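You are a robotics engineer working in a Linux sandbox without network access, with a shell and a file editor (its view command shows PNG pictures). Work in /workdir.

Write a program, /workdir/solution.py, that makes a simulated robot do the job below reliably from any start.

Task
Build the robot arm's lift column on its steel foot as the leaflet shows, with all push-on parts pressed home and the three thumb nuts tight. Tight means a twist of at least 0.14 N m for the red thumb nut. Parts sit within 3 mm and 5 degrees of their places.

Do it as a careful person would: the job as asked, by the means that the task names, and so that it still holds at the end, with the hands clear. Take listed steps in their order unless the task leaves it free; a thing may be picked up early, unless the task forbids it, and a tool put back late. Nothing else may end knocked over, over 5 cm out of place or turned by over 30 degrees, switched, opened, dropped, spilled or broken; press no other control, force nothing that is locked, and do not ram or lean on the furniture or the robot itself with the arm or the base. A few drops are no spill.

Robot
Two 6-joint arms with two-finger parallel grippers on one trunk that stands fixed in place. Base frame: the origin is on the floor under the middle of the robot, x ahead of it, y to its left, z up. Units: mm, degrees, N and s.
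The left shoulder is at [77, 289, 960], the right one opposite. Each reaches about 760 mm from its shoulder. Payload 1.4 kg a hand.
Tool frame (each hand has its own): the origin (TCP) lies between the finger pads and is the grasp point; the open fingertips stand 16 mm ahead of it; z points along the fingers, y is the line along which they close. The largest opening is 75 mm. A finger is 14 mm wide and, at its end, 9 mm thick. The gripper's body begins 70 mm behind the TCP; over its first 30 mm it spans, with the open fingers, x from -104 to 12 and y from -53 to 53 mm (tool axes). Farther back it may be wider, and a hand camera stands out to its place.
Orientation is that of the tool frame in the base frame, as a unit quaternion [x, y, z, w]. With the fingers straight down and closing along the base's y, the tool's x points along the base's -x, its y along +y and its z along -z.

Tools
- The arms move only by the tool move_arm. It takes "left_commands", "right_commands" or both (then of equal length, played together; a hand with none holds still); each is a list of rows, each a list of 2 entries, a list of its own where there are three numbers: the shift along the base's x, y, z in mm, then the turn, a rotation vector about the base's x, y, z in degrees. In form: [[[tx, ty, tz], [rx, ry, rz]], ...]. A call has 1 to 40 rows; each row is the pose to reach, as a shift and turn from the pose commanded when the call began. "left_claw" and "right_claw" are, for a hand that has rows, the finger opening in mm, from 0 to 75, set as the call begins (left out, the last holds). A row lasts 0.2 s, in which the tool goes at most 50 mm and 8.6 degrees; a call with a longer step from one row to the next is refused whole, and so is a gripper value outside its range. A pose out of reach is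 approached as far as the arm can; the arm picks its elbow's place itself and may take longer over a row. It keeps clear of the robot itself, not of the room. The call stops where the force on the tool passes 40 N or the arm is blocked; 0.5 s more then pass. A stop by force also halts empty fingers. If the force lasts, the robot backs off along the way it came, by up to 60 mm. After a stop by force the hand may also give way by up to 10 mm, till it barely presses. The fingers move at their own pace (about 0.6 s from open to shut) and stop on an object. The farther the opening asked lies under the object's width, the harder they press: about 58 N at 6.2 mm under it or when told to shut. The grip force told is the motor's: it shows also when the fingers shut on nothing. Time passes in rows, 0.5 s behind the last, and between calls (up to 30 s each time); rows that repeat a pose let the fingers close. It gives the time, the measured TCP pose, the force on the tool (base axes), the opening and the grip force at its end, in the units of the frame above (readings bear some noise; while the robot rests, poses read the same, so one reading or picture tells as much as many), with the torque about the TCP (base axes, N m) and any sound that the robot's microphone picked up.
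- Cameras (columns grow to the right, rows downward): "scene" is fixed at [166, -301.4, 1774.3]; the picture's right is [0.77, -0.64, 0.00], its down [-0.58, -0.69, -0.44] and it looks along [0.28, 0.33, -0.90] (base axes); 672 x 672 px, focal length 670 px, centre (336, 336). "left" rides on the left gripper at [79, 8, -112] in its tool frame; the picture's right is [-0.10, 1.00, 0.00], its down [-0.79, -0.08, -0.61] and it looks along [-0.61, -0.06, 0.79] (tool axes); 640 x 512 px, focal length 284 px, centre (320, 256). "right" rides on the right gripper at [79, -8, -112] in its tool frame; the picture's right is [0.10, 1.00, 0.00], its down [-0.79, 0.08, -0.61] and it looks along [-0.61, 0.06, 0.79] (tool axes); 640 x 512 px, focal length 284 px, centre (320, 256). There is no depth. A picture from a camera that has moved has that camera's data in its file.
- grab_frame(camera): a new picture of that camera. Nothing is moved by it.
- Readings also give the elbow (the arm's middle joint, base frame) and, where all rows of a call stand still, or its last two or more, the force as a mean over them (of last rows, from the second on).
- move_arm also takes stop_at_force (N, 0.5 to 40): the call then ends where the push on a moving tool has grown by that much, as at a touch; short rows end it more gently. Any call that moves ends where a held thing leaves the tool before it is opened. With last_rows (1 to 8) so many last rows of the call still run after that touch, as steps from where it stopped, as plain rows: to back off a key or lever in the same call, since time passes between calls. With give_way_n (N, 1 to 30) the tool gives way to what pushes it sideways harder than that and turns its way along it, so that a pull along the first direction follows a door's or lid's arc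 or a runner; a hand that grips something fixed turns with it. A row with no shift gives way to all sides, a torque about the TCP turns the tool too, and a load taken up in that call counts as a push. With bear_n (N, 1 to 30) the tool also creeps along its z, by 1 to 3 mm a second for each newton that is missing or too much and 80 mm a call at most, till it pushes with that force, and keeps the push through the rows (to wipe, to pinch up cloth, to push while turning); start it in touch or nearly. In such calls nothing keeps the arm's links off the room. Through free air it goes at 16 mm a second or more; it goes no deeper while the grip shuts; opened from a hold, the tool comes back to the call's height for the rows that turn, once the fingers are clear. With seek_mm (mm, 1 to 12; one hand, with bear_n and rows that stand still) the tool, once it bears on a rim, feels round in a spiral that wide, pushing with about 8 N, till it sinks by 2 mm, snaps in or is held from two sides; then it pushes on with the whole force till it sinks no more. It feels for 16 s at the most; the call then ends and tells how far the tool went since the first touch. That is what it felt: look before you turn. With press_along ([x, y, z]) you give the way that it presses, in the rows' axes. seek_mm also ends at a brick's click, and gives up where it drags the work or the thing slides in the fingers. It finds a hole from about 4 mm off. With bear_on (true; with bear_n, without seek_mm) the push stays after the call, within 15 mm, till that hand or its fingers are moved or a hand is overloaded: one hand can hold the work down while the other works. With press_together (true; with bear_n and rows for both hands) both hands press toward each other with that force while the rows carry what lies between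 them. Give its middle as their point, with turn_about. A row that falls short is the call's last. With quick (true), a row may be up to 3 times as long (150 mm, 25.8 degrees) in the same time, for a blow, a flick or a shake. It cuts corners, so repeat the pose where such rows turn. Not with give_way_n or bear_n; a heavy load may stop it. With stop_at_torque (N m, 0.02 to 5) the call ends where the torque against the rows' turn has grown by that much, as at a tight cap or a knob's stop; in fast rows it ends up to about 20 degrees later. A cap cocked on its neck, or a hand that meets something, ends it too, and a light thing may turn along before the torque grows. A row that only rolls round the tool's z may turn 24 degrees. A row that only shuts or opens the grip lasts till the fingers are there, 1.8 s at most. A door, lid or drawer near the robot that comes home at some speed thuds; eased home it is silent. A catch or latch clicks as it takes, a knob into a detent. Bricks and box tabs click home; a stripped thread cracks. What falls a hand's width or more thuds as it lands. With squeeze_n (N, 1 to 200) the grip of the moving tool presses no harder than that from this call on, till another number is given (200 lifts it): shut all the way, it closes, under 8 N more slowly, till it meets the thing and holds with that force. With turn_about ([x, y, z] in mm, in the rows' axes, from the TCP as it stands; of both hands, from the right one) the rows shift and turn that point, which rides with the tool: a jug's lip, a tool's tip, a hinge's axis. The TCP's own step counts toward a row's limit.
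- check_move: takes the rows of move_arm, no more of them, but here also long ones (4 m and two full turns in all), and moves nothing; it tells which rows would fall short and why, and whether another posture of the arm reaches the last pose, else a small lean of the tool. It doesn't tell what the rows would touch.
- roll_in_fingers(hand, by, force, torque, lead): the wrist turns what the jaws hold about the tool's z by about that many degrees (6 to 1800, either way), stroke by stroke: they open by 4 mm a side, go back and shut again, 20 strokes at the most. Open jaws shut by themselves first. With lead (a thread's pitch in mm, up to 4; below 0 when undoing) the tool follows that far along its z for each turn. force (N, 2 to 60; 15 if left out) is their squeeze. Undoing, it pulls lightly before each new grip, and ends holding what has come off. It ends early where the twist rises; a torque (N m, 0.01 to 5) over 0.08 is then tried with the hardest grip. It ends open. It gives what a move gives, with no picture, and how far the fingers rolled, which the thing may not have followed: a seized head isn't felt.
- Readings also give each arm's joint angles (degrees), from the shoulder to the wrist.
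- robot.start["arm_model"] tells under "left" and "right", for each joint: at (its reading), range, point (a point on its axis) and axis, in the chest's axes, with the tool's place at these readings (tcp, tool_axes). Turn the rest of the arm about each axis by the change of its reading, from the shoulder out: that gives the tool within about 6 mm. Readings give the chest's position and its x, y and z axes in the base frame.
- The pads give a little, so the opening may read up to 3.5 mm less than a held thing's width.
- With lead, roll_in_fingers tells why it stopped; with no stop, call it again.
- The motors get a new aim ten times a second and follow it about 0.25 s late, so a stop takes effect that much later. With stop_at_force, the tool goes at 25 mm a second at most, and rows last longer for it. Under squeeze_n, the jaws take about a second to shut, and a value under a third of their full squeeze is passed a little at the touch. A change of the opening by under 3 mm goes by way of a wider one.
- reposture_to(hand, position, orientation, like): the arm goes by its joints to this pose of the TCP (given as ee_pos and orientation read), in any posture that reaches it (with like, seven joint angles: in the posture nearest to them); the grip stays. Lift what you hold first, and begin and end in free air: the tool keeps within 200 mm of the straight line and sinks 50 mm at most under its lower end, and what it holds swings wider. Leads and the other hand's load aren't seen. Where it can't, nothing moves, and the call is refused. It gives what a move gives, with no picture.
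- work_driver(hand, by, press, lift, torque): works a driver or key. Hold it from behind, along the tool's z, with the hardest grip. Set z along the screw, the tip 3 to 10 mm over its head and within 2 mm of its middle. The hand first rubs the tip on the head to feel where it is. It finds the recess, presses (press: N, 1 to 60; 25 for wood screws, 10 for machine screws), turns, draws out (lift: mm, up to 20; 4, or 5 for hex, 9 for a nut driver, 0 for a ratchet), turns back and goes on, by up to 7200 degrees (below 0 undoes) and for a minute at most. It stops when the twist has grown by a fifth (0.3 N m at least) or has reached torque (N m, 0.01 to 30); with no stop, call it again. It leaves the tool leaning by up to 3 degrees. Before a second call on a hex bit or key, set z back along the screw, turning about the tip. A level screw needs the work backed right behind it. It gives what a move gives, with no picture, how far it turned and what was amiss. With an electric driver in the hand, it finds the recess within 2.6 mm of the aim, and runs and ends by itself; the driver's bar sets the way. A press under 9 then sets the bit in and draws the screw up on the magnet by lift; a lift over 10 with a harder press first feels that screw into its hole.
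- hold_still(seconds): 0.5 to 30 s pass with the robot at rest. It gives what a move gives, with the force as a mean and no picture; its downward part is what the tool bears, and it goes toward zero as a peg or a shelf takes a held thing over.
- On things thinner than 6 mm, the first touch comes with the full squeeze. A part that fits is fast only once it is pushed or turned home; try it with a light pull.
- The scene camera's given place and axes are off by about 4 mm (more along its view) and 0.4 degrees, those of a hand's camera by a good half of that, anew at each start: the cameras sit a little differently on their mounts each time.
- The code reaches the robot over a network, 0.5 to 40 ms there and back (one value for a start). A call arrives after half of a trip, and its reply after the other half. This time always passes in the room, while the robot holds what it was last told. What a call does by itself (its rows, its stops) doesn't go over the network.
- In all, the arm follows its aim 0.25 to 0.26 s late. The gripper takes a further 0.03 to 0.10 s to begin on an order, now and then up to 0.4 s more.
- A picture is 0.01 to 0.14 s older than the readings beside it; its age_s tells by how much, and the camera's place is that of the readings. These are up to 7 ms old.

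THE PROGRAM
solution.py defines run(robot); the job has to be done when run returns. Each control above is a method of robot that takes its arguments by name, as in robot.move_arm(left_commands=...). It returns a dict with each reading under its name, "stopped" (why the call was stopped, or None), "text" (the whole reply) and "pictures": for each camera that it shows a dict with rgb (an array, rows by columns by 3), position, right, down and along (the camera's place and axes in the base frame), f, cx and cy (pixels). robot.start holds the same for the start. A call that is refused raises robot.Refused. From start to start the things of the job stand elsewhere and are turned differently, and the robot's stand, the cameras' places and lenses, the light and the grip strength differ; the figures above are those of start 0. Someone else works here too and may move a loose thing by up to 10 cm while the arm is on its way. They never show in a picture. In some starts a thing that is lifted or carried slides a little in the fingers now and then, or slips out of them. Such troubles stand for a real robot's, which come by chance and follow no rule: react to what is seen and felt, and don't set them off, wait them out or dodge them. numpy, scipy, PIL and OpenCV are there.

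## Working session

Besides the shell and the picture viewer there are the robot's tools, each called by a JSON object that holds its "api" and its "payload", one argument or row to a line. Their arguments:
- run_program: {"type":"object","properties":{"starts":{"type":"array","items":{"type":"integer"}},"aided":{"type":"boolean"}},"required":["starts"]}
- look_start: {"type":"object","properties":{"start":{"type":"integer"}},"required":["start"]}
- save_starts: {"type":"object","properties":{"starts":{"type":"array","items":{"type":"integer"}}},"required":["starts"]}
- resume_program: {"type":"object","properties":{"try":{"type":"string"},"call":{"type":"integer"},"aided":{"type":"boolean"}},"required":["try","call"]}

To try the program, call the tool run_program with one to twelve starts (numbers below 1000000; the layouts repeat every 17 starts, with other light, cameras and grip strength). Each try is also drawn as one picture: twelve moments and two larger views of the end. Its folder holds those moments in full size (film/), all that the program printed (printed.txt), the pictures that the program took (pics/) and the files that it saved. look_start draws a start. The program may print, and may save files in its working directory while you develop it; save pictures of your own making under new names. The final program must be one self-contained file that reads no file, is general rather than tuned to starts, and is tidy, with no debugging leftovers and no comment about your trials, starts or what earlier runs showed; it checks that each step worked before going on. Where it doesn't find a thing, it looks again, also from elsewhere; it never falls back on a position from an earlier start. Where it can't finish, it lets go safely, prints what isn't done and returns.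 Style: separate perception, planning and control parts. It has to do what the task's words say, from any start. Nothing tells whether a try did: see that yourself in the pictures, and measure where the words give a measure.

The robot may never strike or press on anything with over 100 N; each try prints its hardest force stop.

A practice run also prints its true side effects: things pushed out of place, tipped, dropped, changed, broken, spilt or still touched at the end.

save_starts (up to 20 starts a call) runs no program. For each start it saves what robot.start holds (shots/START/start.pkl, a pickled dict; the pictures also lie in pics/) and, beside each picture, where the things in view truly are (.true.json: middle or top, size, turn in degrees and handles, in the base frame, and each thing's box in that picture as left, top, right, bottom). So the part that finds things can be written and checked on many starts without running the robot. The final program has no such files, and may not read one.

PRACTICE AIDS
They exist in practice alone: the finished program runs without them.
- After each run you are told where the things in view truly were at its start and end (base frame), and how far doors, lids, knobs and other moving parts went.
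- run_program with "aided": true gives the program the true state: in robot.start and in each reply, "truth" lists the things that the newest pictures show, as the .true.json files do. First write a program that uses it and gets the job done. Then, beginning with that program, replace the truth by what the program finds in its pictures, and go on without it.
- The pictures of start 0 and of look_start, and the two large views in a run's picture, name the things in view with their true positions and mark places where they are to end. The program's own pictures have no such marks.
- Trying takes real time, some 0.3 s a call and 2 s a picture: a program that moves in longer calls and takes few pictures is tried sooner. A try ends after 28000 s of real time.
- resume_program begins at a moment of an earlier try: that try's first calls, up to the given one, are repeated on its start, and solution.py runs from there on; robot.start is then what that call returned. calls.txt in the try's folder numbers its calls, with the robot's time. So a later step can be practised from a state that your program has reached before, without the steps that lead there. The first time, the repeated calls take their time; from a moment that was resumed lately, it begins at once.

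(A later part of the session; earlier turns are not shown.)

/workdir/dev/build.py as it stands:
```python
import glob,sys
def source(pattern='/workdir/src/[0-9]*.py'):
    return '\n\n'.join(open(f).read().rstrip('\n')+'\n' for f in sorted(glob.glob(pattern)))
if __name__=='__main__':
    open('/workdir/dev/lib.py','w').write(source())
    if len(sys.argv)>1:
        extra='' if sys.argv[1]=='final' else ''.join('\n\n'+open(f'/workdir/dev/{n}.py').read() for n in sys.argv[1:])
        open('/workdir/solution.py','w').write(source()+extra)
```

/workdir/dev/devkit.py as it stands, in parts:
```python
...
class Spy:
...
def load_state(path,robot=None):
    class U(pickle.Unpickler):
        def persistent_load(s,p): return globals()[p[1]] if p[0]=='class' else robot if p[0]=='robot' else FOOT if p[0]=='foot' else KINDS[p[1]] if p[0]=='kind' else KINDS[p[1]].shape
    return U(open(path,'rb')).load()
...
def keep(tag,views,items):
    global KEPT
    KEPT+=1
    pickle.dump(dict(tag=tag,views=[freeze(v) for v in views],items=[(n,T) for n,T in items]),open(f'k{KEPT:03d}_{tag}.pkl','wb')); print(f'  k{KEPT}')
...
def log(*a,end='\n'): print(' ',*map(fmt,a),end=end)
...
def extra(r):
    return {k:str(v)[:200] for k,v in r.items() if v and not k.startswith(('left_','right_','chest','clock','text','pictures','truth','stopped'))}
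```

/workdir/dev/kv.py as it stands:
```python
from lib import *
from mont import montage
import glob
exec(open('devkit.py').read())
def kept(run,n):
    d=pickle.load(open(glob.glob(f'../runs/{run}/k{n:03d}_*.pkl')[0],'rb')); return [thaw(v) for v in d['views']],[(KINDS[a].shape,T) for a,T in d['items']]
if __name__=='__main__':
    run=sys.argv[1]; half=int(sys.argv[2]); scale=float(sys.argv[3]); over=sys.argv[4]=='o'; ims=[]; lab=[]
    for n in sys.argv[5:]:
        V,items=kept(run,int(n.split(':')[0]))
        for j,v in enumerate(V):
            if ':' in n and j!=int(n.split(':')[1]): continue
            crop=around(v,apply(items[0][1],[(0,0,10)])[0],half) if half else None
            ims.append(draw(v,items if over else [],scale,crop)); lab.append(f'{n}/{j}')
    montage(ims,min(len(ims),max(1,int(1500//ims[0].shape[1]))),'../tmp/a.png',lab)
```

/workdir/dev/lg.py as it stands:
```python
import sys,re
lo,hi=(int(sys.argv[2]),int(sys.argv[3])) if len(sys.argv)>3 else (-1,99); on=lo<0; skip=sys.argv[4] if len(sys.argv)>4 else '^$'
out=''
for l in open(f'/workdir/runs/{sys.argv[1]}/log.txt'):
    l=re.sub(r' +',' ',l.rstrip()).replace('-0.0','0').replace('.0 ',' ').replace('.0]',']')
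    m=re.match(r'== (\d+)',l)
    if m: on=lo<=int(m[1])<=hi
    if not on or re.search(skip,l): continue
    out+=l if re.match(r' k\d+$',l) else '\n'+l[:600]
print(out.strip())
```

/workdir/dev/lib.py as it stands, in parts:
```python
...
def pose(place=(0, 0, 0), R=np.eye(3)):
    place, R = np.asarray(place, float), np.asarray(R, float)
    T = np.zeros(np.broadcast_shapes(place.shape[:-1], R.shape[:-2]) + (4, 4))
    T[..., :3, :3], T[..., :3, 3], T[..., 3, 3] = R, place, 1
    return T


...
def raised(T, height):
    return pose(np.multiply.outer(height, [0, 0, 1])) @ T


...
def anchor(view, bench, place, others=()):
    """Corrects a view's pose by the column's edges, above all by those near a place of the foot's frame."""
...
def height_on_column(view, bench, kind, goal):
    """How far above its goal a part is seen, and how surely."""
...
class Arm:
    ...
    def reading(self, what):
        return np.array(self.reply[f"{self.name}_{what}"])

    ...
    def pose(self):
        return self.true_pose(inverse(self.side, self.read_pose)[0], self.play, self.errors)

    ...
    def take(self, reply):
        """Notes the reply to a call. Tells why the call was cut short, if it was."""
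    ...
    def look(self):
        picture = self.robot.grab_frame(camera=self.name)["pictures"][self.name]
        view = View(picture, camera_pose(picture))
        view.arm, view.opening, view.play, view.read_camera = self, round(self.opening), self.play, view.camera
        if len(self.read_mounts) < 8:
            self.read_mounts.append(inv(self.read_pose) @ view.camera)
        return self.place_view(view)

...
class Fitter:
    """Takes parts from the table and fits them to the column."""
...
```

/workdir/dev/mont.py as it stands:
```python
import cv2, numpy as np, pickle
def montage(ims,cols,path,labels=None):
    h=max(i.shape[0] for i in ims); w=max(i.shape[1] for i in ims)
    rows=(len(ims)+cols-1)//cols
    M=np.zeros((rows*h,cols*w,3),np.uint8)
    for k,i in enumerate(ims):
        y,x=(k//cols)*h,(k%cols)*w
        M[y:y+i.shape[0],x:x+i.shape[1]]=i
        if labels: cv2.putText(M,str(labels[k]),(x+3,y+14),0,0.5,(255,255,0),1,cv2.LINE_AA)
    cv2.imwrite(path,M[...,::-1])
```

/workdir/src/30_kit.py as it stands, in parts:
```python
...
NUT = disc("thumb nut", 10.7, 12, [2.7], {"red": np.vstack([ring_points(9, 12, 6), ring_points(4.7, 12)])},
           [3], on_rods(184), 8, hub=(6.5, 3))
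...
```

```bash
cd /workdir/dev; for s in 4 10; do echo --- $s;  python lg.py 022_start$s | cut -c1-420; done
```

```text
--- 4
19 rod 68 0; rod 67 1 | err [0.8 1.5]
== 13 top plate (0, 0, 174) call 48 t 110.5 cpu 46
 plan True left merit 31.4 tilt 16 grip (-37.7,0.00,2) 36.3 drop 0 heading -91.9
 pick fit 0.57 [1.8 0.6 -0.3 0.1] k1
 hold [-0.6 0.6 -0.3 -0.4 -0.1 -0.2]
 shut c54 F [-1.2 -0.8 0.8] w 34.6
 vantage 0.77 10
 anchor (0.75,0.78) [0.2 0.8 -1] [0.1 -0.1 -0.4] held 0.72 [0.2 -0.3 0.9 0 -0.2 -0.1] k2
 off [-0.3 0.4 9.1 -0.1 -0.1 -0.1]
 anchor (0.77,0.80) [0 1.1 -1.1] [-0.1 0.2 -0.4] held 0.64 [-0.5 0 0.3 0 0.2 0] k3
 off [-1 0.1 0.3 -0.1 0 -0.1]
 30:30 [-0.1 0.3] 0.40; 23:23.3 [-0.4 0.4] 1.00; 16:15.8 [-0.1 0.7] -1.40; 9:9.1 [-0.4 0.6] 0.70; 2:3.2 [0 -0.5] 0.40; -2:0.7 [-0.3 0.2] 4.3;
 bear 5 at 0.5 c69 d [-0.6 0.3] F [2.2 -1.4 7.5] w 34.6
 bear 10 at 0 c70 d [-0.2 0.7] F [2.1 -1 12.1] w 34.6
 bear 15 at -0.9 c71 d [-0.8 0.2] F [-1.2 3.5 14.6] w 34.6
 bear 20 at -1.6 c72 d [-0.5 0.8] F [-0.5 -0.9 20.4] w 34.6
 anchor (0.75,0.81) [0.7 1.7 -0.4] [-0.3 0.9 -0.4] held 0.65 [0.6 -0.1 -0.3 0.1 -0.3 0.1] k4
 off [0.7 0.4 1.5 0.1 -0.3 -0.1] truth (([0.2 0],[175 190],0,0))
 seen at (1.45,0.36) truth (([0.2 0],[175 189],0,0)) k5
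== 16 thumb nut (58, 0, 184) call 78 t 161.1 cpu 54
 nut plan right 0 210
 pick fit 0.90 [0.2 0.1 0 0] k6
 hold [-0.4 0.2 0.3 0.2 0.3 0]
 shut c84 F [2.3 0.3 0.3] w 20.1
 vantage 0.49 6
 anchor (0.81,0.60) [-0.4 0.1 -1] [-2.6 0.5 -0.3] held 0.61 [0.1 0.4 0.4 -0.2 0.6 0] k7
 off [2.1 0.3 7.8 -0.2 0.1 0]
 anchor (0.79,0.60) [-0.2 -0.4 -1] [-2.3 0.7 -0.8] held 0.64 [0 0.3 -0.2 0.1 -0.4 0] k8
 off [-0.8 0.9 -1.3 0.2 -0.6 0]
 anchor (0.78,0.60) [-0.3 -0.1 -1.1] [-2.8 0.6 -0.6] held 0.64 [0.1 -0.1 -0.1 -0.1 -0.2 0] k9
 off [1.1 -0.2 -0.5 0 -0.3 0]
 10.0:10.1 0.90; 8.5:9.3 0.60; 7.0:6.9 0.80; 5.5:5.6 1.00; 4.0:5.3 4.0; 2.5:5.1 6.2;
 anchor (0.80,0.59) [-0.7 0.5 -0.9] [-2.6 -1.1 -0.9] held 0.58 [-0.7 -0.1 0.6 -0.1 1.9 0] k10
 off [-0.2 0.3 6.3 -0.4 2 -0.1] truth ()
 saved at call 105
--- 10
19 | err [0.6 2.7]
== 13 top plate (0, 0, 174) call 37 t 91 cpu 41
 plan True left merit 30.2 tilt 16 grip (0.00,37.7,2) 36.3 drop 0 heading 0.18
 pick fit 0.61 [0.5 1 -0.6 0] k1
 hold [1.1 -0.5 -1.5 0.1 0.1 0]
 shut c42 F [-1.4 -1.6 2.7] w 34.8
 vantage 0.67 9
 anchor (0.71,0.82) [-0.3 0 -0.4] [0.5 -0.8 0.8] held 0.62 [-0.1 -0.7 1.6 0 -0.2 -0.4] k2
 off [-1.6 -1.8 8.7 0.3 -0.2 -0.1]
 anchor (0.69,0.78) [-0.1 0.3 -0.4] [-0.3 -1.1 0.2] held 0.65 [-0.1 -0.1 0 -0.1 0.5 0.2] k3
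 off [-0.4 0.1 -0.8 -0.3 0.5 0]
 30:29.1 [1 -0.1] -0.70; 23:21.8 [0.3 -0.2] -0.30; 16:15.5 [0.6 -0.4] 0.80; 9:10 [0 -1.1] 0.20; 2:1.8 [-1 -1] -0.70;
 bear 5 at 0.5 c57 d [-0.7 -0.8] F [2.3 -3 8.3] w 34.8
 bear 10 at -0.5 c58 d [-0.3 -0.1] F [-2.4 1.5 9] w 34.8
 bear 15 at -1.5 c59 d [-0.5 0.6] F [0.9 -2.8 17.6] w 34.8
 bear 20 at -2 c60 d [-0.5 0.5] F [-3.5 0.9 17.8] w 34.8
 anchor (0.73,0.83) [0.4 1 0.1] [0.5 0.5 0.3] held 0.63 [0.2 0.4 -0.1 -0.6 -0.2 -0.1] k4
 off [0.2 0.5 1.4 -0.5 -0.3 -0.2] truth (([0 0],[175 190],0,0))
 seen at (1.01,0.73) truth (([0 0],[175 189],0,0)) k5
== 15 thumb nut (0, 58, 184) call 66 t 138.1 cpu 48
 nut plan right 24 150
 pick fit 0.95 [-0.6 -0.1 0.1 0] k6
 hold [-0.4 0.1 -0.4 0.1 -0.1 0.1]
 shut c72 F [-1.6 -0.9 0.9] w 20.0
 vantage 0.57 12
 anchor (0.75,0.60) [0.9 -0.4 -0.5] [-1.1 1.2 -0.7] held 0.67 [-0.9 -0.1 0.3 -0.2 1.8 0] k7
 off [-5.1 -1.7 7.3 -0.2 2.1 0]
 anchor (0.74,0.56) [1.6 -1.4 -0.4] [-1.4 0.9 -0.5] held 0.66 [0.6 -0.1 0 -0.1 -1.7 0] k8
 off [-0.4 -0.4 3.2 -0.3 -1.6 0]
 anchor (0.73,0.63) [1.8 -1.5 -1.1] [-1.2 1.6 -0.8] held 0.68 [-0.5 0 -0.2 0 1.9 0] k9
 off [-0.4 1 -1.2 0.1 1.9 0]
 anchor (0.72,0.56) [1.6 -1.6 -0.3] [-1.1 0.9 -0.7] held 0.63 [0.3 0 0 0 -0.9 0] k10
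 off [0.2 0.5 1.6 -0.1 -0.5 0]
 10.0:11.5 -2.3; 8.5:9.1 2.2; 7.0:7.1 3.1; 5.5:6.6 4.9; 4.0:6.4 7.5; 2.5:6.1 8.2;
 anchor (0.71,0.60) [1.6 -0.9 0] [-0.9 1.7 -0.3] held 0.67 [-0.4 0 0.1 0.1 0.7 0] k11
 off [-1.1 -1.2 6.4 -0.2 0.6 0.1] truth ()
 saved at call 98
```

```bash
cd /workdir/dev; python lg.py 022_start1 0 6 'anchor|vantage|hold|shut|pick fit' | cut -c1-520
```

```text
== 0 stepper motor (0, 0, 8) call 36 t 83.3 cpu 35
 plan True left merit 15.9 tilt 51 grip (0,0,24) 42 drop 0 heading 3.1 k1 k2
 off [-0.5 1.1 11.1 -0.3 0.4 -0.7] k3
 off [0.2 0.8 0 0.3 -0.4 1.3] k4
 off [-0.9 -1.9 -4.1 -4.4 0.9 0.6] k5
 off [-0.2 -0.3 0.6 -0.3 0.9 2.3]
 7:10.2 [0.4 0.4] 4.2; m7:9.9 [0.3 1.1] 2.6; m6:9.9 [1.8 -0.9] 3.5; m6:10.3 [2 -0.6] 1.30; m7:9.5 [1.3 1.2] 2.0; m6:10.4 [2.3 0.3] 2.0; m7:10.6 [2.1 -1.2] 1.30; m7:10.4 [1.6 -0.3] 0.30; m7:10.5 [1.1 -0.9] 0.20; m7:10 [2.3 -0.2] -0.10; m7:10 [1.2 -0.5] -0.60; m6:10.4 [2.6 -1.5] 2.3; m7:10.8 [1.9 -1] 1.60; m7:10.3 [2.5 -1.9] 1.90; m7:10.5 [2.6 -1.4] 0.20; m7:10.4 [1.5 -0.2] 2.6; m7:10.6 [2.1 -0.8] 2.2; m7:10.4 [1.7 -1.1] 1.10; m7:10.1 [1.4 -0.9] -0.70; m7:9.7 [2.1 -0.7] -1.10; m6:10.4 [3.7 -0.9] 2.1; m7:10.5 [2.1 -1.
 off [2.5 4.6 11.4 -0.4 -0.3 0.4] truth (([3 4.3],[18 82],-3,3))
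 seen at (4.1,0.43) truth (([1.9 2.4],[16 83],-4,7)) k7
== 1 limit switch (0, -52, 56) call 91 t 181.9 cpu 51
 plan False left merit 21 tilt 8 grip (0,0,12.5) 19.4 drop 0 heading -150.0 k8
 set down c102 F [1.7 -3.7 2.8] w 0.00 stopped in row 9 (left hand): the force on the too
 plan True left merit 28 tilt 32 grip (0,0,12.5) 6.9 drop 0 heading -86.9 k9 k10
 off [-0.8 -0.1 7.8 0.3 0.2 -0.2] k11
 off [1.4 0.1 1.5 0.1 -1.1 -0.7] k12
 off [-0.1 0.8 0.1 -0.1 -0.8 0.2]
 2:4.2 [0.1 -0.2] 4.2; m1:3.8 [0 -0.4] 7.7; m0:3.5 [-1.3 -1.9] 8.3; m0:3.4 [-0.3 -2] 7.3; m-0:3.2 [0.4 -0.9] 6.8; m-0:2.5 [-0.4 -0.2] 7.5;
 bear 5 at 0.4 c128 d [-0.5 0.6] F [0.7 0.4 7] w 5.6
 bear 10 at -1.1 c129 d [0.2 1.6] F [-1.1 0.5 10.8] w 5.6 snap k13
 off [0.7 -0.4 -0.5 0.1 2.1 -0.1] truth (([1 -52.1],[56 83],1,2))
 seen at (0.19,0.86) truth (([1 -52.1],[56 83],1,2)) k14
== 2 shaft coupler (0, 0, 56) call 135 t 261.1 cpu 69
 plan True right merit 24.1 tilt -15 grip (0,0,16) 18.7 drop 0 heading 165.1 k15 k16
 off [-1.1 0.8 9.4 0.2 0.4 0] k17
 off [0.1 -0.7 -0.2 0 -0.4 0]
 8:11.3 [2 -1.4] 4.3 snap; k18
 off [-3.9 1.4 12.4 0.2 1.4 -0.4] truth (([2.9 2.8],[68 93],27,2))
 seen at (12.3,0.70) truth (([-1.3 -0.9],[66 94],27,7)) k19
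== 3 spindle (0, 0, 69) call 157 t 301.6 cpu 78
 plan True right merit 32.3 tilt 16 grip (0,0,95) 8 drop 0 heading 45.1 k20 k21
 off [-2 -3.4 11.3 0 -0.5 0] k22
 off [0.4 -2.3 7.9 -0.5 -0.6 0] k23
 off [2.2 0 7.6 -0.3 -0.1 0] k24
 off [-0.6 -1.4 -4.9 -0.4 0.8 0]
 8:12.6 [-0.3 -1] 22.4; m9:12.9 [-0.1 -0.8] 20.7; m9:12.9 [-0.3 -1] 18.0; m9:15 [0.9 -1.4] 3.8; m11:14.4 [0.3 -1.3] 11.3; m11:14.3 [0.6 -1.3] 11.6; m11:14.3 [-0.1 -1.7] 10.7; m11:14.1 [-0.5 -1.7] 10.3; m11:15.2 [0.6 -2] 0.90; m12:14.5 [0.4 -1.9] 9.7; m11:14.2 [1.1 -1.4] 6.9; m11:14.3 [-1.1 0.6] 13.3; m11:14.6 [-2.8 0.6] 11.6; m11:14.8 [-3 0.6] 10.8; m11:14.8 [-3.7 -0.3] 12.4; m11:14.7 [-4.3 -0.6] 11.6; m11:14.1 [-3.9 -1.1] 10.4; m11:15.3 [-2.6 -1.8] 1.20; m12:14.4 [-1.9 -1] 11.1; m11:14.3 [-1.4 0.1] 11.7; m11:14.4 
 off [-5.8 4.1 11.6 1.4 2.3 0.2] truth (([0.5 -4],[80 220],7,2))
 seen at (9.5,0.75) truth (([0 5],[78 219],8,6)) k26
== 4 bump stop (0, 58, 75) call 218 t 394.6 cpu 88
 plan True right merit 27.5 tilt 16 grip (0,0,2.5) 27.8 drop 60 heading 45.1 k27 k28
 off [-1.9 0.9 10.5 0.2 0.5 0] k29
 off [-2.9 2.5 -1.1 0.6 0.7 0] k30
 off [-2.4 2.3 0.6 0 1.8 0] k31
 off [-2.9 2.5 -0.6 0.4 -0.6 0]
 113:117.3 [-1.8 -0.2] 10.4; m114:117.3 [-1.8 -0.4] 10.2; m114:117.3 [-2.2 -1.1] 10.3; m114:117.2 [-2.9 -1.4] 10.4; m114:117.2 [-2.1 -0.9] 10.8; m114:116.9 [-1.7 0.3] 7.1; m113:116.9 [-2.6 -0.1] 8.3; m113:116.9 [-2.2 -1.2] 10.1; m113:117.2 [-1.3 -3.4] 10.0; m114:117.1 [-1.9 -3.5] 10.7; m114:117.3 [-1.1 -2.8] 10.9; m114:116.8 [-1.9 -0.3] 11.5; m113:116.7 [-1.6 0.7] 10.2; m113:117.2 [-2.1 0.4] 9.5; m114:117.2 [-2.7 -0.5] 11.1; m114:117.1 [-3.1 -1.6] 10.5; m114:117.1 [-2.7 -3.7] 9.6; m114:117 [-1.5 -4.3] 11.4; m113:11
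 off [-3.7 1.5 117.7 0 1.3 1] truth (([0.6 55],[192 209],-120,1))
 seen at (90.6,0.58) truth (([10.1 45.5],[175 197],165,11)) k33
== 5 bump stop (58, 0, 75) call 278 t 485.8 cpu 102
 plan True right merit 27.5 tilt 8 grip (0,0,2.5) 27.8 drop 60 heading -2.9 k34 k35
 off [-0.8 -0.5 8.8 -0.4 0.5 0] k36
 off [-0.1 -0.2 0.3 -0.2 0.3 0]
 113:113.5 [-0.7 0.2] -1.50; 106:107.4 [-0.1 0] -0.50; 99:100.2 [0 0.1] 0.90; 92:93.1 [0.2 -0.3] 0.90; 85:85.8 [-0.3 0.4] 0.20; 78:79.1 [0.1 0.4] 0.50; 71:71.8 [0.4 0.1] 1.90; 64:65.6 [-0.1 -0.7] 1.00; 58:59.4 [-0.4 -0.1] 0.90; k37
 off [0.8 0 60 0.2 -1.1 0] truth (([57.8 0],[135 151],80,1))
 seen at (-1.71,0.94) truth (([57.8 0],[75 91],80,0)) k38
== 6 bump stop (-58, 0, 75) call 308 t 537.6 cpu 117
 plan True right merit 27.3 tilt 16 grip (0,0,7) 27.8 drop 45 heading 57.1 k39 k40
 off [-1.6 2.6 9.8 0.3 0.3 0] k41
 off [0.2 -0.8 0 0.1 -1.7 0] k42
 off [-0.2 0.4 -0.5 0.2 0.5 0]
 113:112.9 [-0.4 -0.6] 0.70; 106:106.4 [-0.1 -0.3] 0.90; 99:98.4 [0.1 -0.1] 1.80; 92:91.9 [-0.3 0.3] 1.80; 85:85.6 [-0.3 0.1] 1.20; 78:78.6 [0 -0.3] 0.10; 71:71.2 [0.3 -0.2] 1.00; 64:65.2 [-0.1 0.1] 1.70; 57:57.4 [0.3 -0.5] -0.10; 50:50.5 [0.5 -0.5] -0.10; 44:44.3 [0.5 -0.1] 0.40; k43
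 off [-0.4 0.4 45.7 -0.3 2 0.5] truth (([-58.3 0],[120 136],0,1))
 seen at (-0.87,0.97) truth (([-58.3 0],[75 91],0,0)) k44
```

View /workdir/runs/022_start0/film.png

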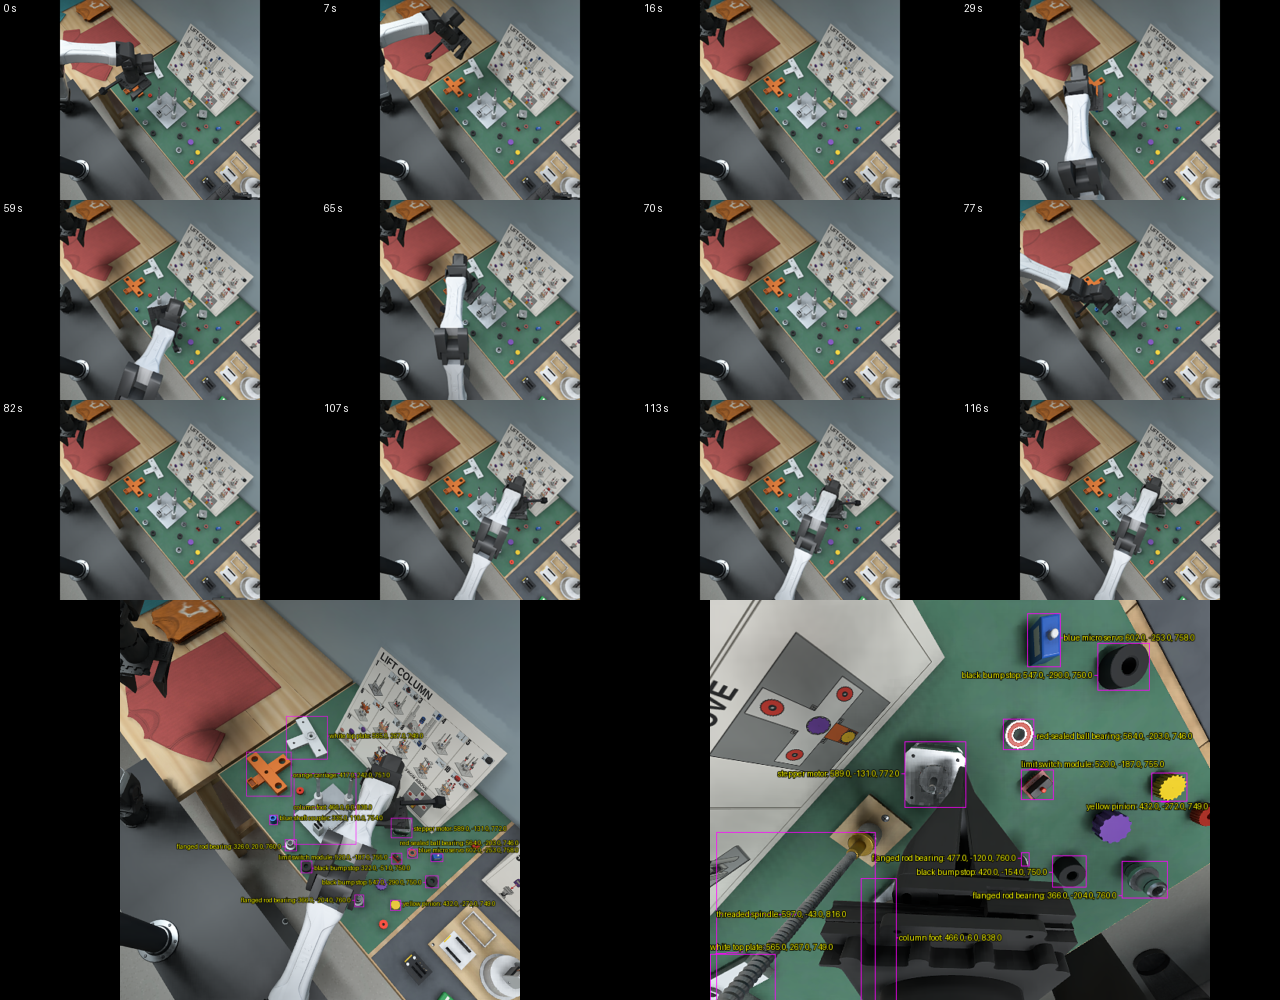

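```bash
cd /workdir/dev; cat show_leaf.py | head -30; ls ../tmp ../pics | head -60; python kv.py 022_start6 70 5 n 52 53
```

```text
import pickle,cv2,numpy as np
from mont import *
L=pickle.load(open(f'../runs/004_start3/log.pkl','rb'))
ims=[cv2.resize(l['pic']['rgb'][:300,60:580][::-1,::-1],None,fx=1.2,fy=1.2,interpolation=cv2.INTER_CUBIC) for l in L if l['tag'].startswith('leaf')]
montage(ims,3,'../tmp/a.png')
for s in (1,4,13):
    L=pickle.load(open(f'../runs/003_start{s}/log.pkl','rb'))
    print([ (i,l['tag'],l['cam'][0]) for i,l in enumerate(L)])
print(L[0]['truth'][:3])
../pics:

../tmp:
a.png
a.txt
b.png
c.png
cal_003_1.pkl
cal_003_13.pkl
cal_003_4.pkl
dry.txt
err6_0.pkl
err6_11.pkl
err6_2.pkl
err6_3.pkl
err6_5.pkl
err6_9.pkl
l.png
o1.txt
o2.txt
sight6.pkl
```

View /workdir/tmp/a.png

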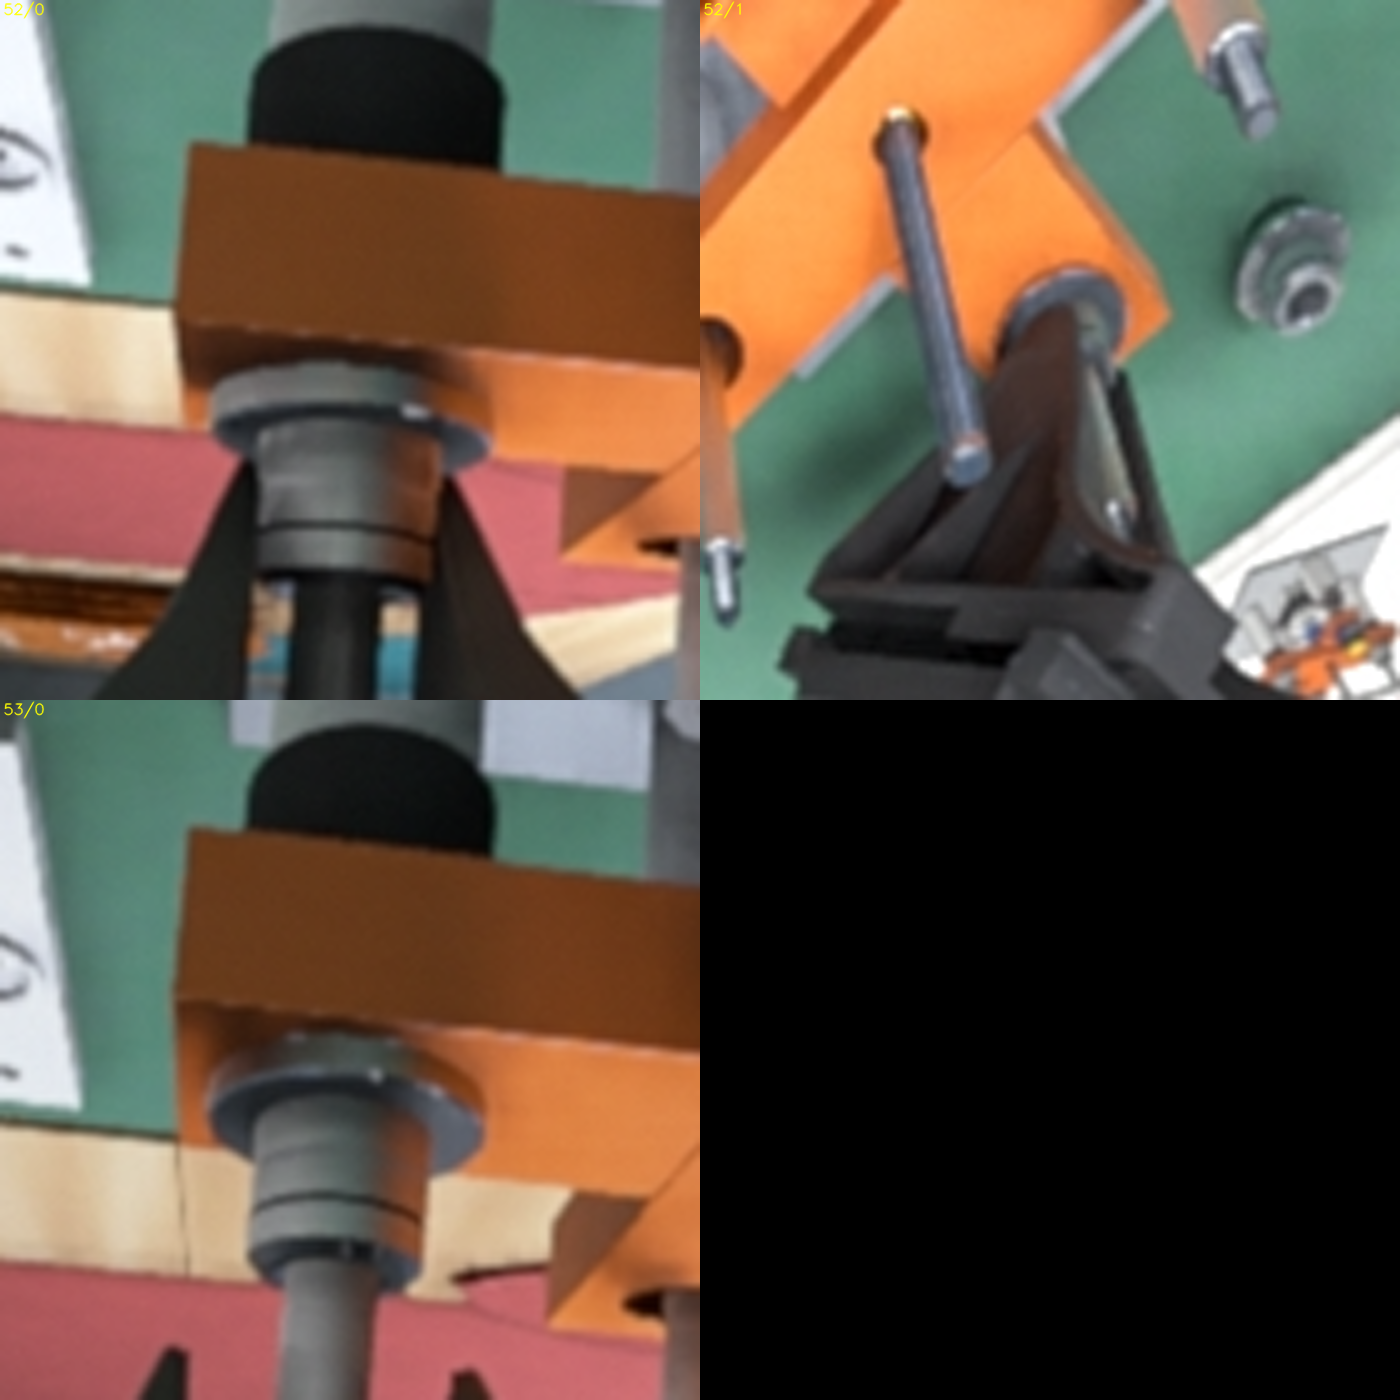

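View /workdir/tmp/l.png

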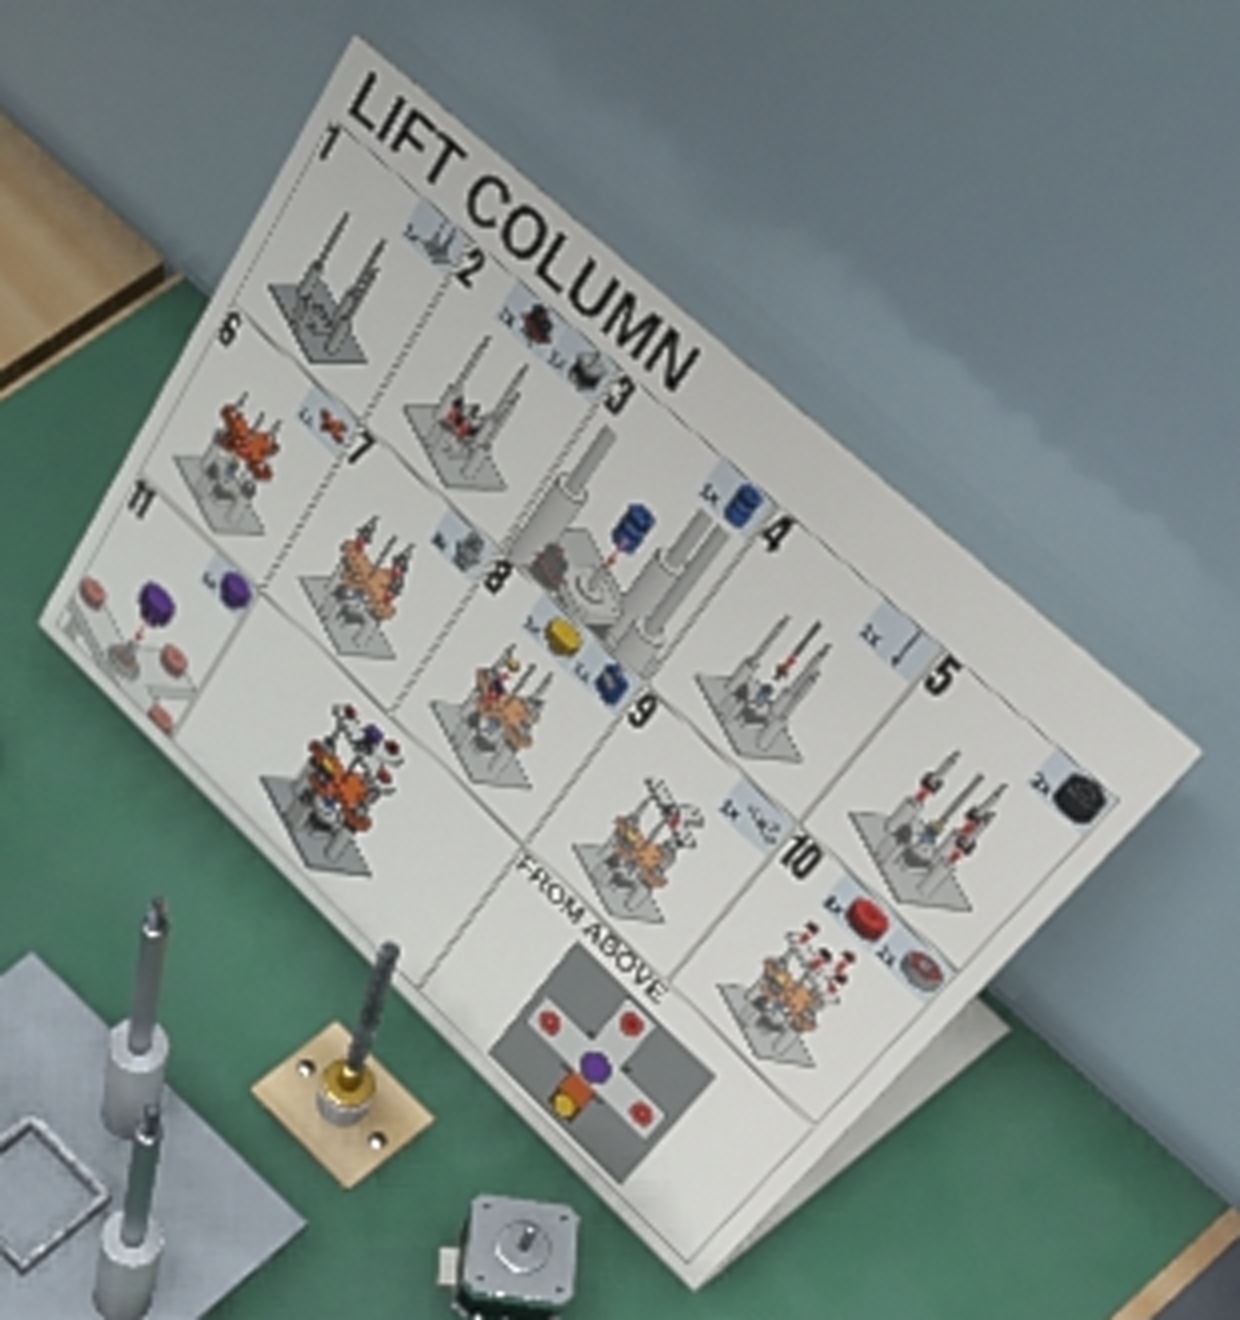

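```bash
cd /workdir/dev; python lg.py 022_start1 0 1 | cut -c1-200 | grep -v "^ 7:\|bear"; python kv.py 022_start1 90 2.7 o 2 3 4
```

```text
== 0 stepper motor (0, 0, 8) call 36 t 83.3 cpu 35
 plan True left merit 15.9 tilt 51 grip (0,0,24) 42 drop 0 heading 3.1
 pick fit 0.80 [0 0.1 -1.1 -0.1] k1
 hold [0.1 0.4 -0.4 0.2 -0.1 0]
 shut c42 F [-1.4 0.9 2.8] w 41.5
 vantage 0.87 9
 anchor (0.76,0.75) [0 0.8 -0.8] [-0.3 -0.9 -0.1] held 0.71 [0.1 0.2 0.4 -0.3 0 -0.6] k2
 off [-0.5 1.1 11.1 -0.3 0.4 -0.7]
 anchor (0.78,0.72) [0.3 1.4 -0.6] [-0.1 -0.9 0] held 0.70 [0.1 -0.1 0 0 -0.1 1.2] k3
 off [0.2 0.8 0 0.3 -0.4 1.3]
 anchor (0.81,0.73) [0.5 2 -1.7] [-0.2 -0.9 0] held 0.57 [-0.6 -1.8 -2.9 -4.5 0.7 0.7] k4
 off [-0.9 -1.9 -4.1 -4.4 0.9 0.6]
 anchor (0.82,0.72) [0.5 1.2 -1] [-0.1 -0.9 0.1] held 0.62 [-0.6 0 -0.1 -0.4 0.7 2.4] k5
 off [-0.2 -0.3 0.6 -0.3 0.9 2.3]
 anchor (0.78,0.72) [0.9 1.2 0.2] [-0.1 -0.4 -0.2] held 0.61 [0 -0.7 -0.3 -1.4 0.1 0.1] k6
 off [2.5 4.6 11.4 -0.4 -0.3 0.4] truth (([3 4.3],[18 82],-3,3))
 seen at (4.1,0.43) truth (([1.9 2.4],[16 83],-4,7)) k7
== 1 limit switch (0, -52, 56) call 91 t 181.9 cpu 51
 plan False left merit 21 tilt 8 grip (0,0,12.5) 19.4 drop 0 heading -150.0
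 pick fit 0.93 [1.5 0.4 -0.2 -0.9] k8
 hold [0.5 -0.5 -0.7 -0.3 0.1 -0.1]
 shut c98 F [-0.1 0.2 1.2] w 18.6
 set down c102 F [1.7 -3.7 2.8] w 0.00 stopped in row 9 (left hand): the force on the too
 plan True left merit 28 tilt 32 grip (0,0,12.5) 6.9 drop 0 heading -86.9
 pick fit 0.90 [-0.1 -2.5 -0.3 -0.1] k9
 hold [0.7 -0.5 -0.3 -0.1 0 0]
 shut c110 F [-1.3 1.1 1.2] w 5.6
 vantage 0.34 16
 anchor (0.55,0.63) [0.9 0.6 0.6] [-3.3 -0.7 -3.5] held 0.74 [0.5 -0.5 -1.1 0 0 -0.6] k10
 off [-0.8 -0.1 7.8 0.3 0.2 -0.2]
 anchor (0.56,0.62) [-0.1 -0.6 0.5] [-3 -0.5 -3.2] held 0.75 [0.1 0 0.3 0 -1.2 -0.4] k11
 off [1.4 0.1 1.5 0.1 -1.1 -0.7]
 anchor (0.53,0.64) [1 0.3 0.4] [-2.5 -0.5 -2.6] held 0.77 [0.2 0 0 0 -0.4 0] k12
 off [-0.1 0.8 0.1 -0.1 -0.8 0.2]
 2:4.2 [0.1 -0.2] 4.2; m1:3.8 [0 -0.4] 7.7; m0:3.5 [-1.3 -1.9] 8.3; m0:3.4 [-0.3 -2] 7.3; m-0:3.2 [0.4 -0.9] 6.8; m-0:2.5 [-0.4 -0.2] 7.5;
 anchor (0.52,0.63) [1 0.2 0.4] [-2.5 -0.4 -2.2] held 0.69 [-0.2 0 -0.5 0.1 1.9 -0.2] k13
 off [0.7 -0.4 -0.5 0.1 2.1 -0.1] truth (([1 -52.1],[56 83],1,2))
 seen at (0.19,0.86) truth (([1 -52.1],[56 83],1,2)) k14
```

View /workdir/tmp/a.png

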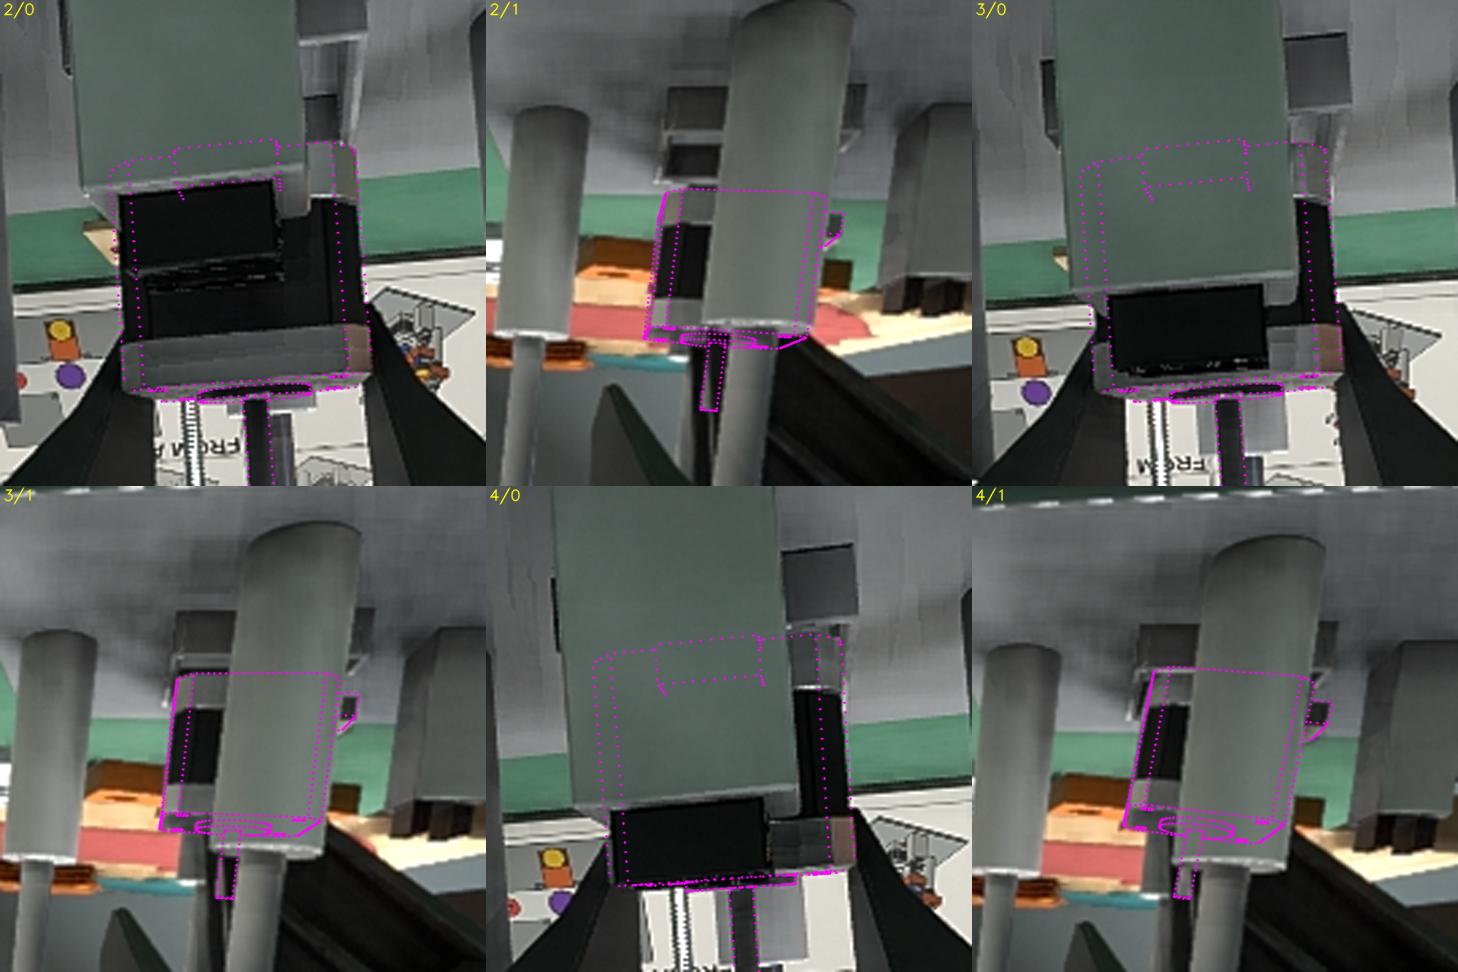

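```bash
cd /workdir/dev; cat > exp12.py <<'E'
def run(robot):
    sys.stdout=open('log.txt','w',buffering=1); robot=Spy(robot)
    S,robot.n,arm,watcher,plan,span,T,h=load_state('/workdir/runs/022_start4/nut58.pkl',robot); b=S.bench; F=Fitter(S.hands,S)
    def height():
        v=watcher.look(); anchor(v,b,(58,0,190)); keep('nut',[v],[(NUT.name,plan.goal)]); return height_on_column(v,b,NUT,plan.goal)
    arm.run(raised(T,5)[None],3.5)
    for i in range(7):
        r=robot.roll_in_fingers(hand=arm.name,by=360,force=15,lead=1.0,torque=0.2); arm.take(r); arm.aim=arm.read_pose
        log(i,r['clock'],'z',arm.pose[2,3]-T[2,3],arm.reading('wrist_torque'),extra(r),r['stopped'],height())
        if r['stopped']: break
    print(r['text'])
E
python build.py devkit exp12
```

```text
(no output)
```

{"api": "resume_program", "payload": {
  "try": "022_start4",
  "call": 105,
  "aided": true
}}

```text
start 4: the program ran to its end; ended at 692 s after 15 calls; force stops 0; side effects: lift nut is still touched; picture: runs/023_start4/film.png
truly, at the start (base frame, mm): column foot middle [352.0, -32.0, 838.0], turned -92.0 degrees; stepper motor middle [478.0, 51.0, 772.0], turned -91.0 degrees; orange carriage middle [309.0, 162.0, 751.0], turned 0.0 degrees; blue micro servo middle [480.0, -203.0, 758.0], turned 62.0 degrees; white top plate middle [504.0, 264.0, 749.0], turned -3.0 degrees; red-sealed ball bearing middle [400.0, -248.0, 746.0], turned -107.0 degrees; black bump stop middle [233.0, -108.0, 750.0], turned 153.0 degrees; flanged rod bearing middle [288.0, -195.0, 760.0], turned 48.0 degrees; black bump stop middle [236.0, -6.0, 750.0], turned 148.0 degrees; flanged rod bearing middle [275.0, -269.0, 760.0], turned -90.0 degrees; black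 bump stop middle [515.0, -284.0, 750.0], turned 51.0 degrees; flanged rod bearing middle [225.0, -337.0, 760.0], turned 154.0 degrees; blue shaft coupler middle [428.0, -346.0, 754.0], turned 44.0 degrees; threaded spindle middle [493.0, -95.0, 815.0], turned -90.0 degrees; limit switch module middle [571.0, -327.0, 755.0], turned -72.0 degrees; yellow pinion middle [312.0, -328.0, 749.0], turned 165.0 degrees
truly, at the end (base frame, mm): column foot middle [352.0, -33.0, 838.0], turned -92.0 degrees; stepper motor middle [478.0, 51.0, 772.0], turned -91.0 degrees; orange carriage middle [309.0, 162.0, 751.0], turned 0.0 degrees; blue micro servo middle [480.0, -203.0, 758.0], turned 62.0 degrees; white top plate middle [375.0, -35.0, 924.0], turned -92.0 degrees; red-sealed ball bearing middle [400.0, -248.0, 746.0], turned -107.0 degrees; black bump stop middle [233.0, -108.0, 750.0], turned 153.0 degrees; flanged rod bearing middle [288.0, -195.0, 760.0], turned 48.0 degrees; black bump stop middle [236.0, -6.0, 750.0], turned 148.0 degrees; flanged rod bearing middle [275.0, -269.0, 760.0], turned -90.0 degrees; black bump stop middle [515.0, -284.0, 750.0], turned 51.0 degrees; flanged rod bearing middle [225.0, -337.0, 760.0], turned 154.0 degrees; blue shaft coupler middle [428.0, -346.0, 754.0], turned 44.0 degrees; threaded spindle middle [493.0, -95.0, 815.0], turned -90.0 degrees; limit switch module middle [571.0, -327.0, 755.0], turned -72.0 degrees; yellow pinion middle [312.0, -328.0, 749.0], turned 165.0 degrees
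```

```bash
cd /workdir/dev; cat ../runs/023_start4/log.txt | cut -c1-700
```

```text
  k1
  0 286.9 z 4.9 [-0.0 0.0 -0.0] {'fingers rolled': '356.0', 'strokes': '4'} None (4.7,0.72)
  k2
  1 362.7 z 2.2 [0.0 -0.0 -0.0] {'fingers rolled': '133.0', 'strokes': '3'} None (4.3,0.78)
  k3
  2 439.3 z 2.2 [0.0 -0.0 -0.0] {'fingers rolled': '3.0', 'strokes': '3'} None (4.5,0.67)
  k4
  3 502.8 z 0.15 [0.0 0.0 -0.0] {'fingers rolled': '36.0', 'strokes': '3'} None (5.0,0.69)
  k5
  4 581.2 z 1.43 [0.0 -0.0 -0.0] {'fingers rolled': '18.0', 'strokes': '3'} None (4.6,0.79)
  k6
  5 663.5 z 2.2 [-0.0 -0.0 -0.1] {'fingers rolled': '272.0', 'strokes': '5'} None (3.7,0.78)
  k7
  6 691.9 z 1.83 [-0.1 -0.0 0.0] {'fingers rolled': '26.0', 'strokes': '3'} the arm has no room for the strokes (0.24,0.41)
clock: 691.9
left_ee_pos: [152.0, -78.0, 1029.7]
left_orientation: [0.356, 0.806, -0.167, 0.443]
left_contact_force: [0.2, 0.7, 0.1]
left_wrist_torque: [-0.02, -0.01, 0.02]
left_grip_width: 74.6
left_gripper_force: 0.0
left_joint angles: [88.4, -5.8, 0.0, 112.9, 25.5, 125.3, 24.8]
left_elbow: [58.5, 308.0, 1222.5]
right_ee_pos: [345.7, -92.8, 946.4]
right_orientation: [0.691, 0.722, 0.001, -0.009]
right_contact_force: [1.4, 1.0, 1.8]
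right_wrist_torque: [-0.05, -0.01, 0.01]
right_grip_width: 21.2
right_gripper_force: 13.4
right_joint angles: [29.1, 13.4, 0.0, 97.4, 69.4, 89.1, 116.6]
right_elbow: [131.7, -261.6, 1218.3]
chest position: [0.0, 0.1, 960.1]
chest axes: [[1.0, 0.0, 0.0], [0.0, 1.0, 0.0], [0.0, 0.0, 1.0]]
fingers rolled: 26.0
strokes: 3
stopped: the arm has no room for the strokes
```

```bash
cd /workdir/dev; python kv.py 023_start4 45 4 n 1 2 3 4 5 6 7; cp ../tmp/a.png ../tmp/b.png; python kv.py 022_start4 45 5 o 6 9 10
```

```text
(no output)
```

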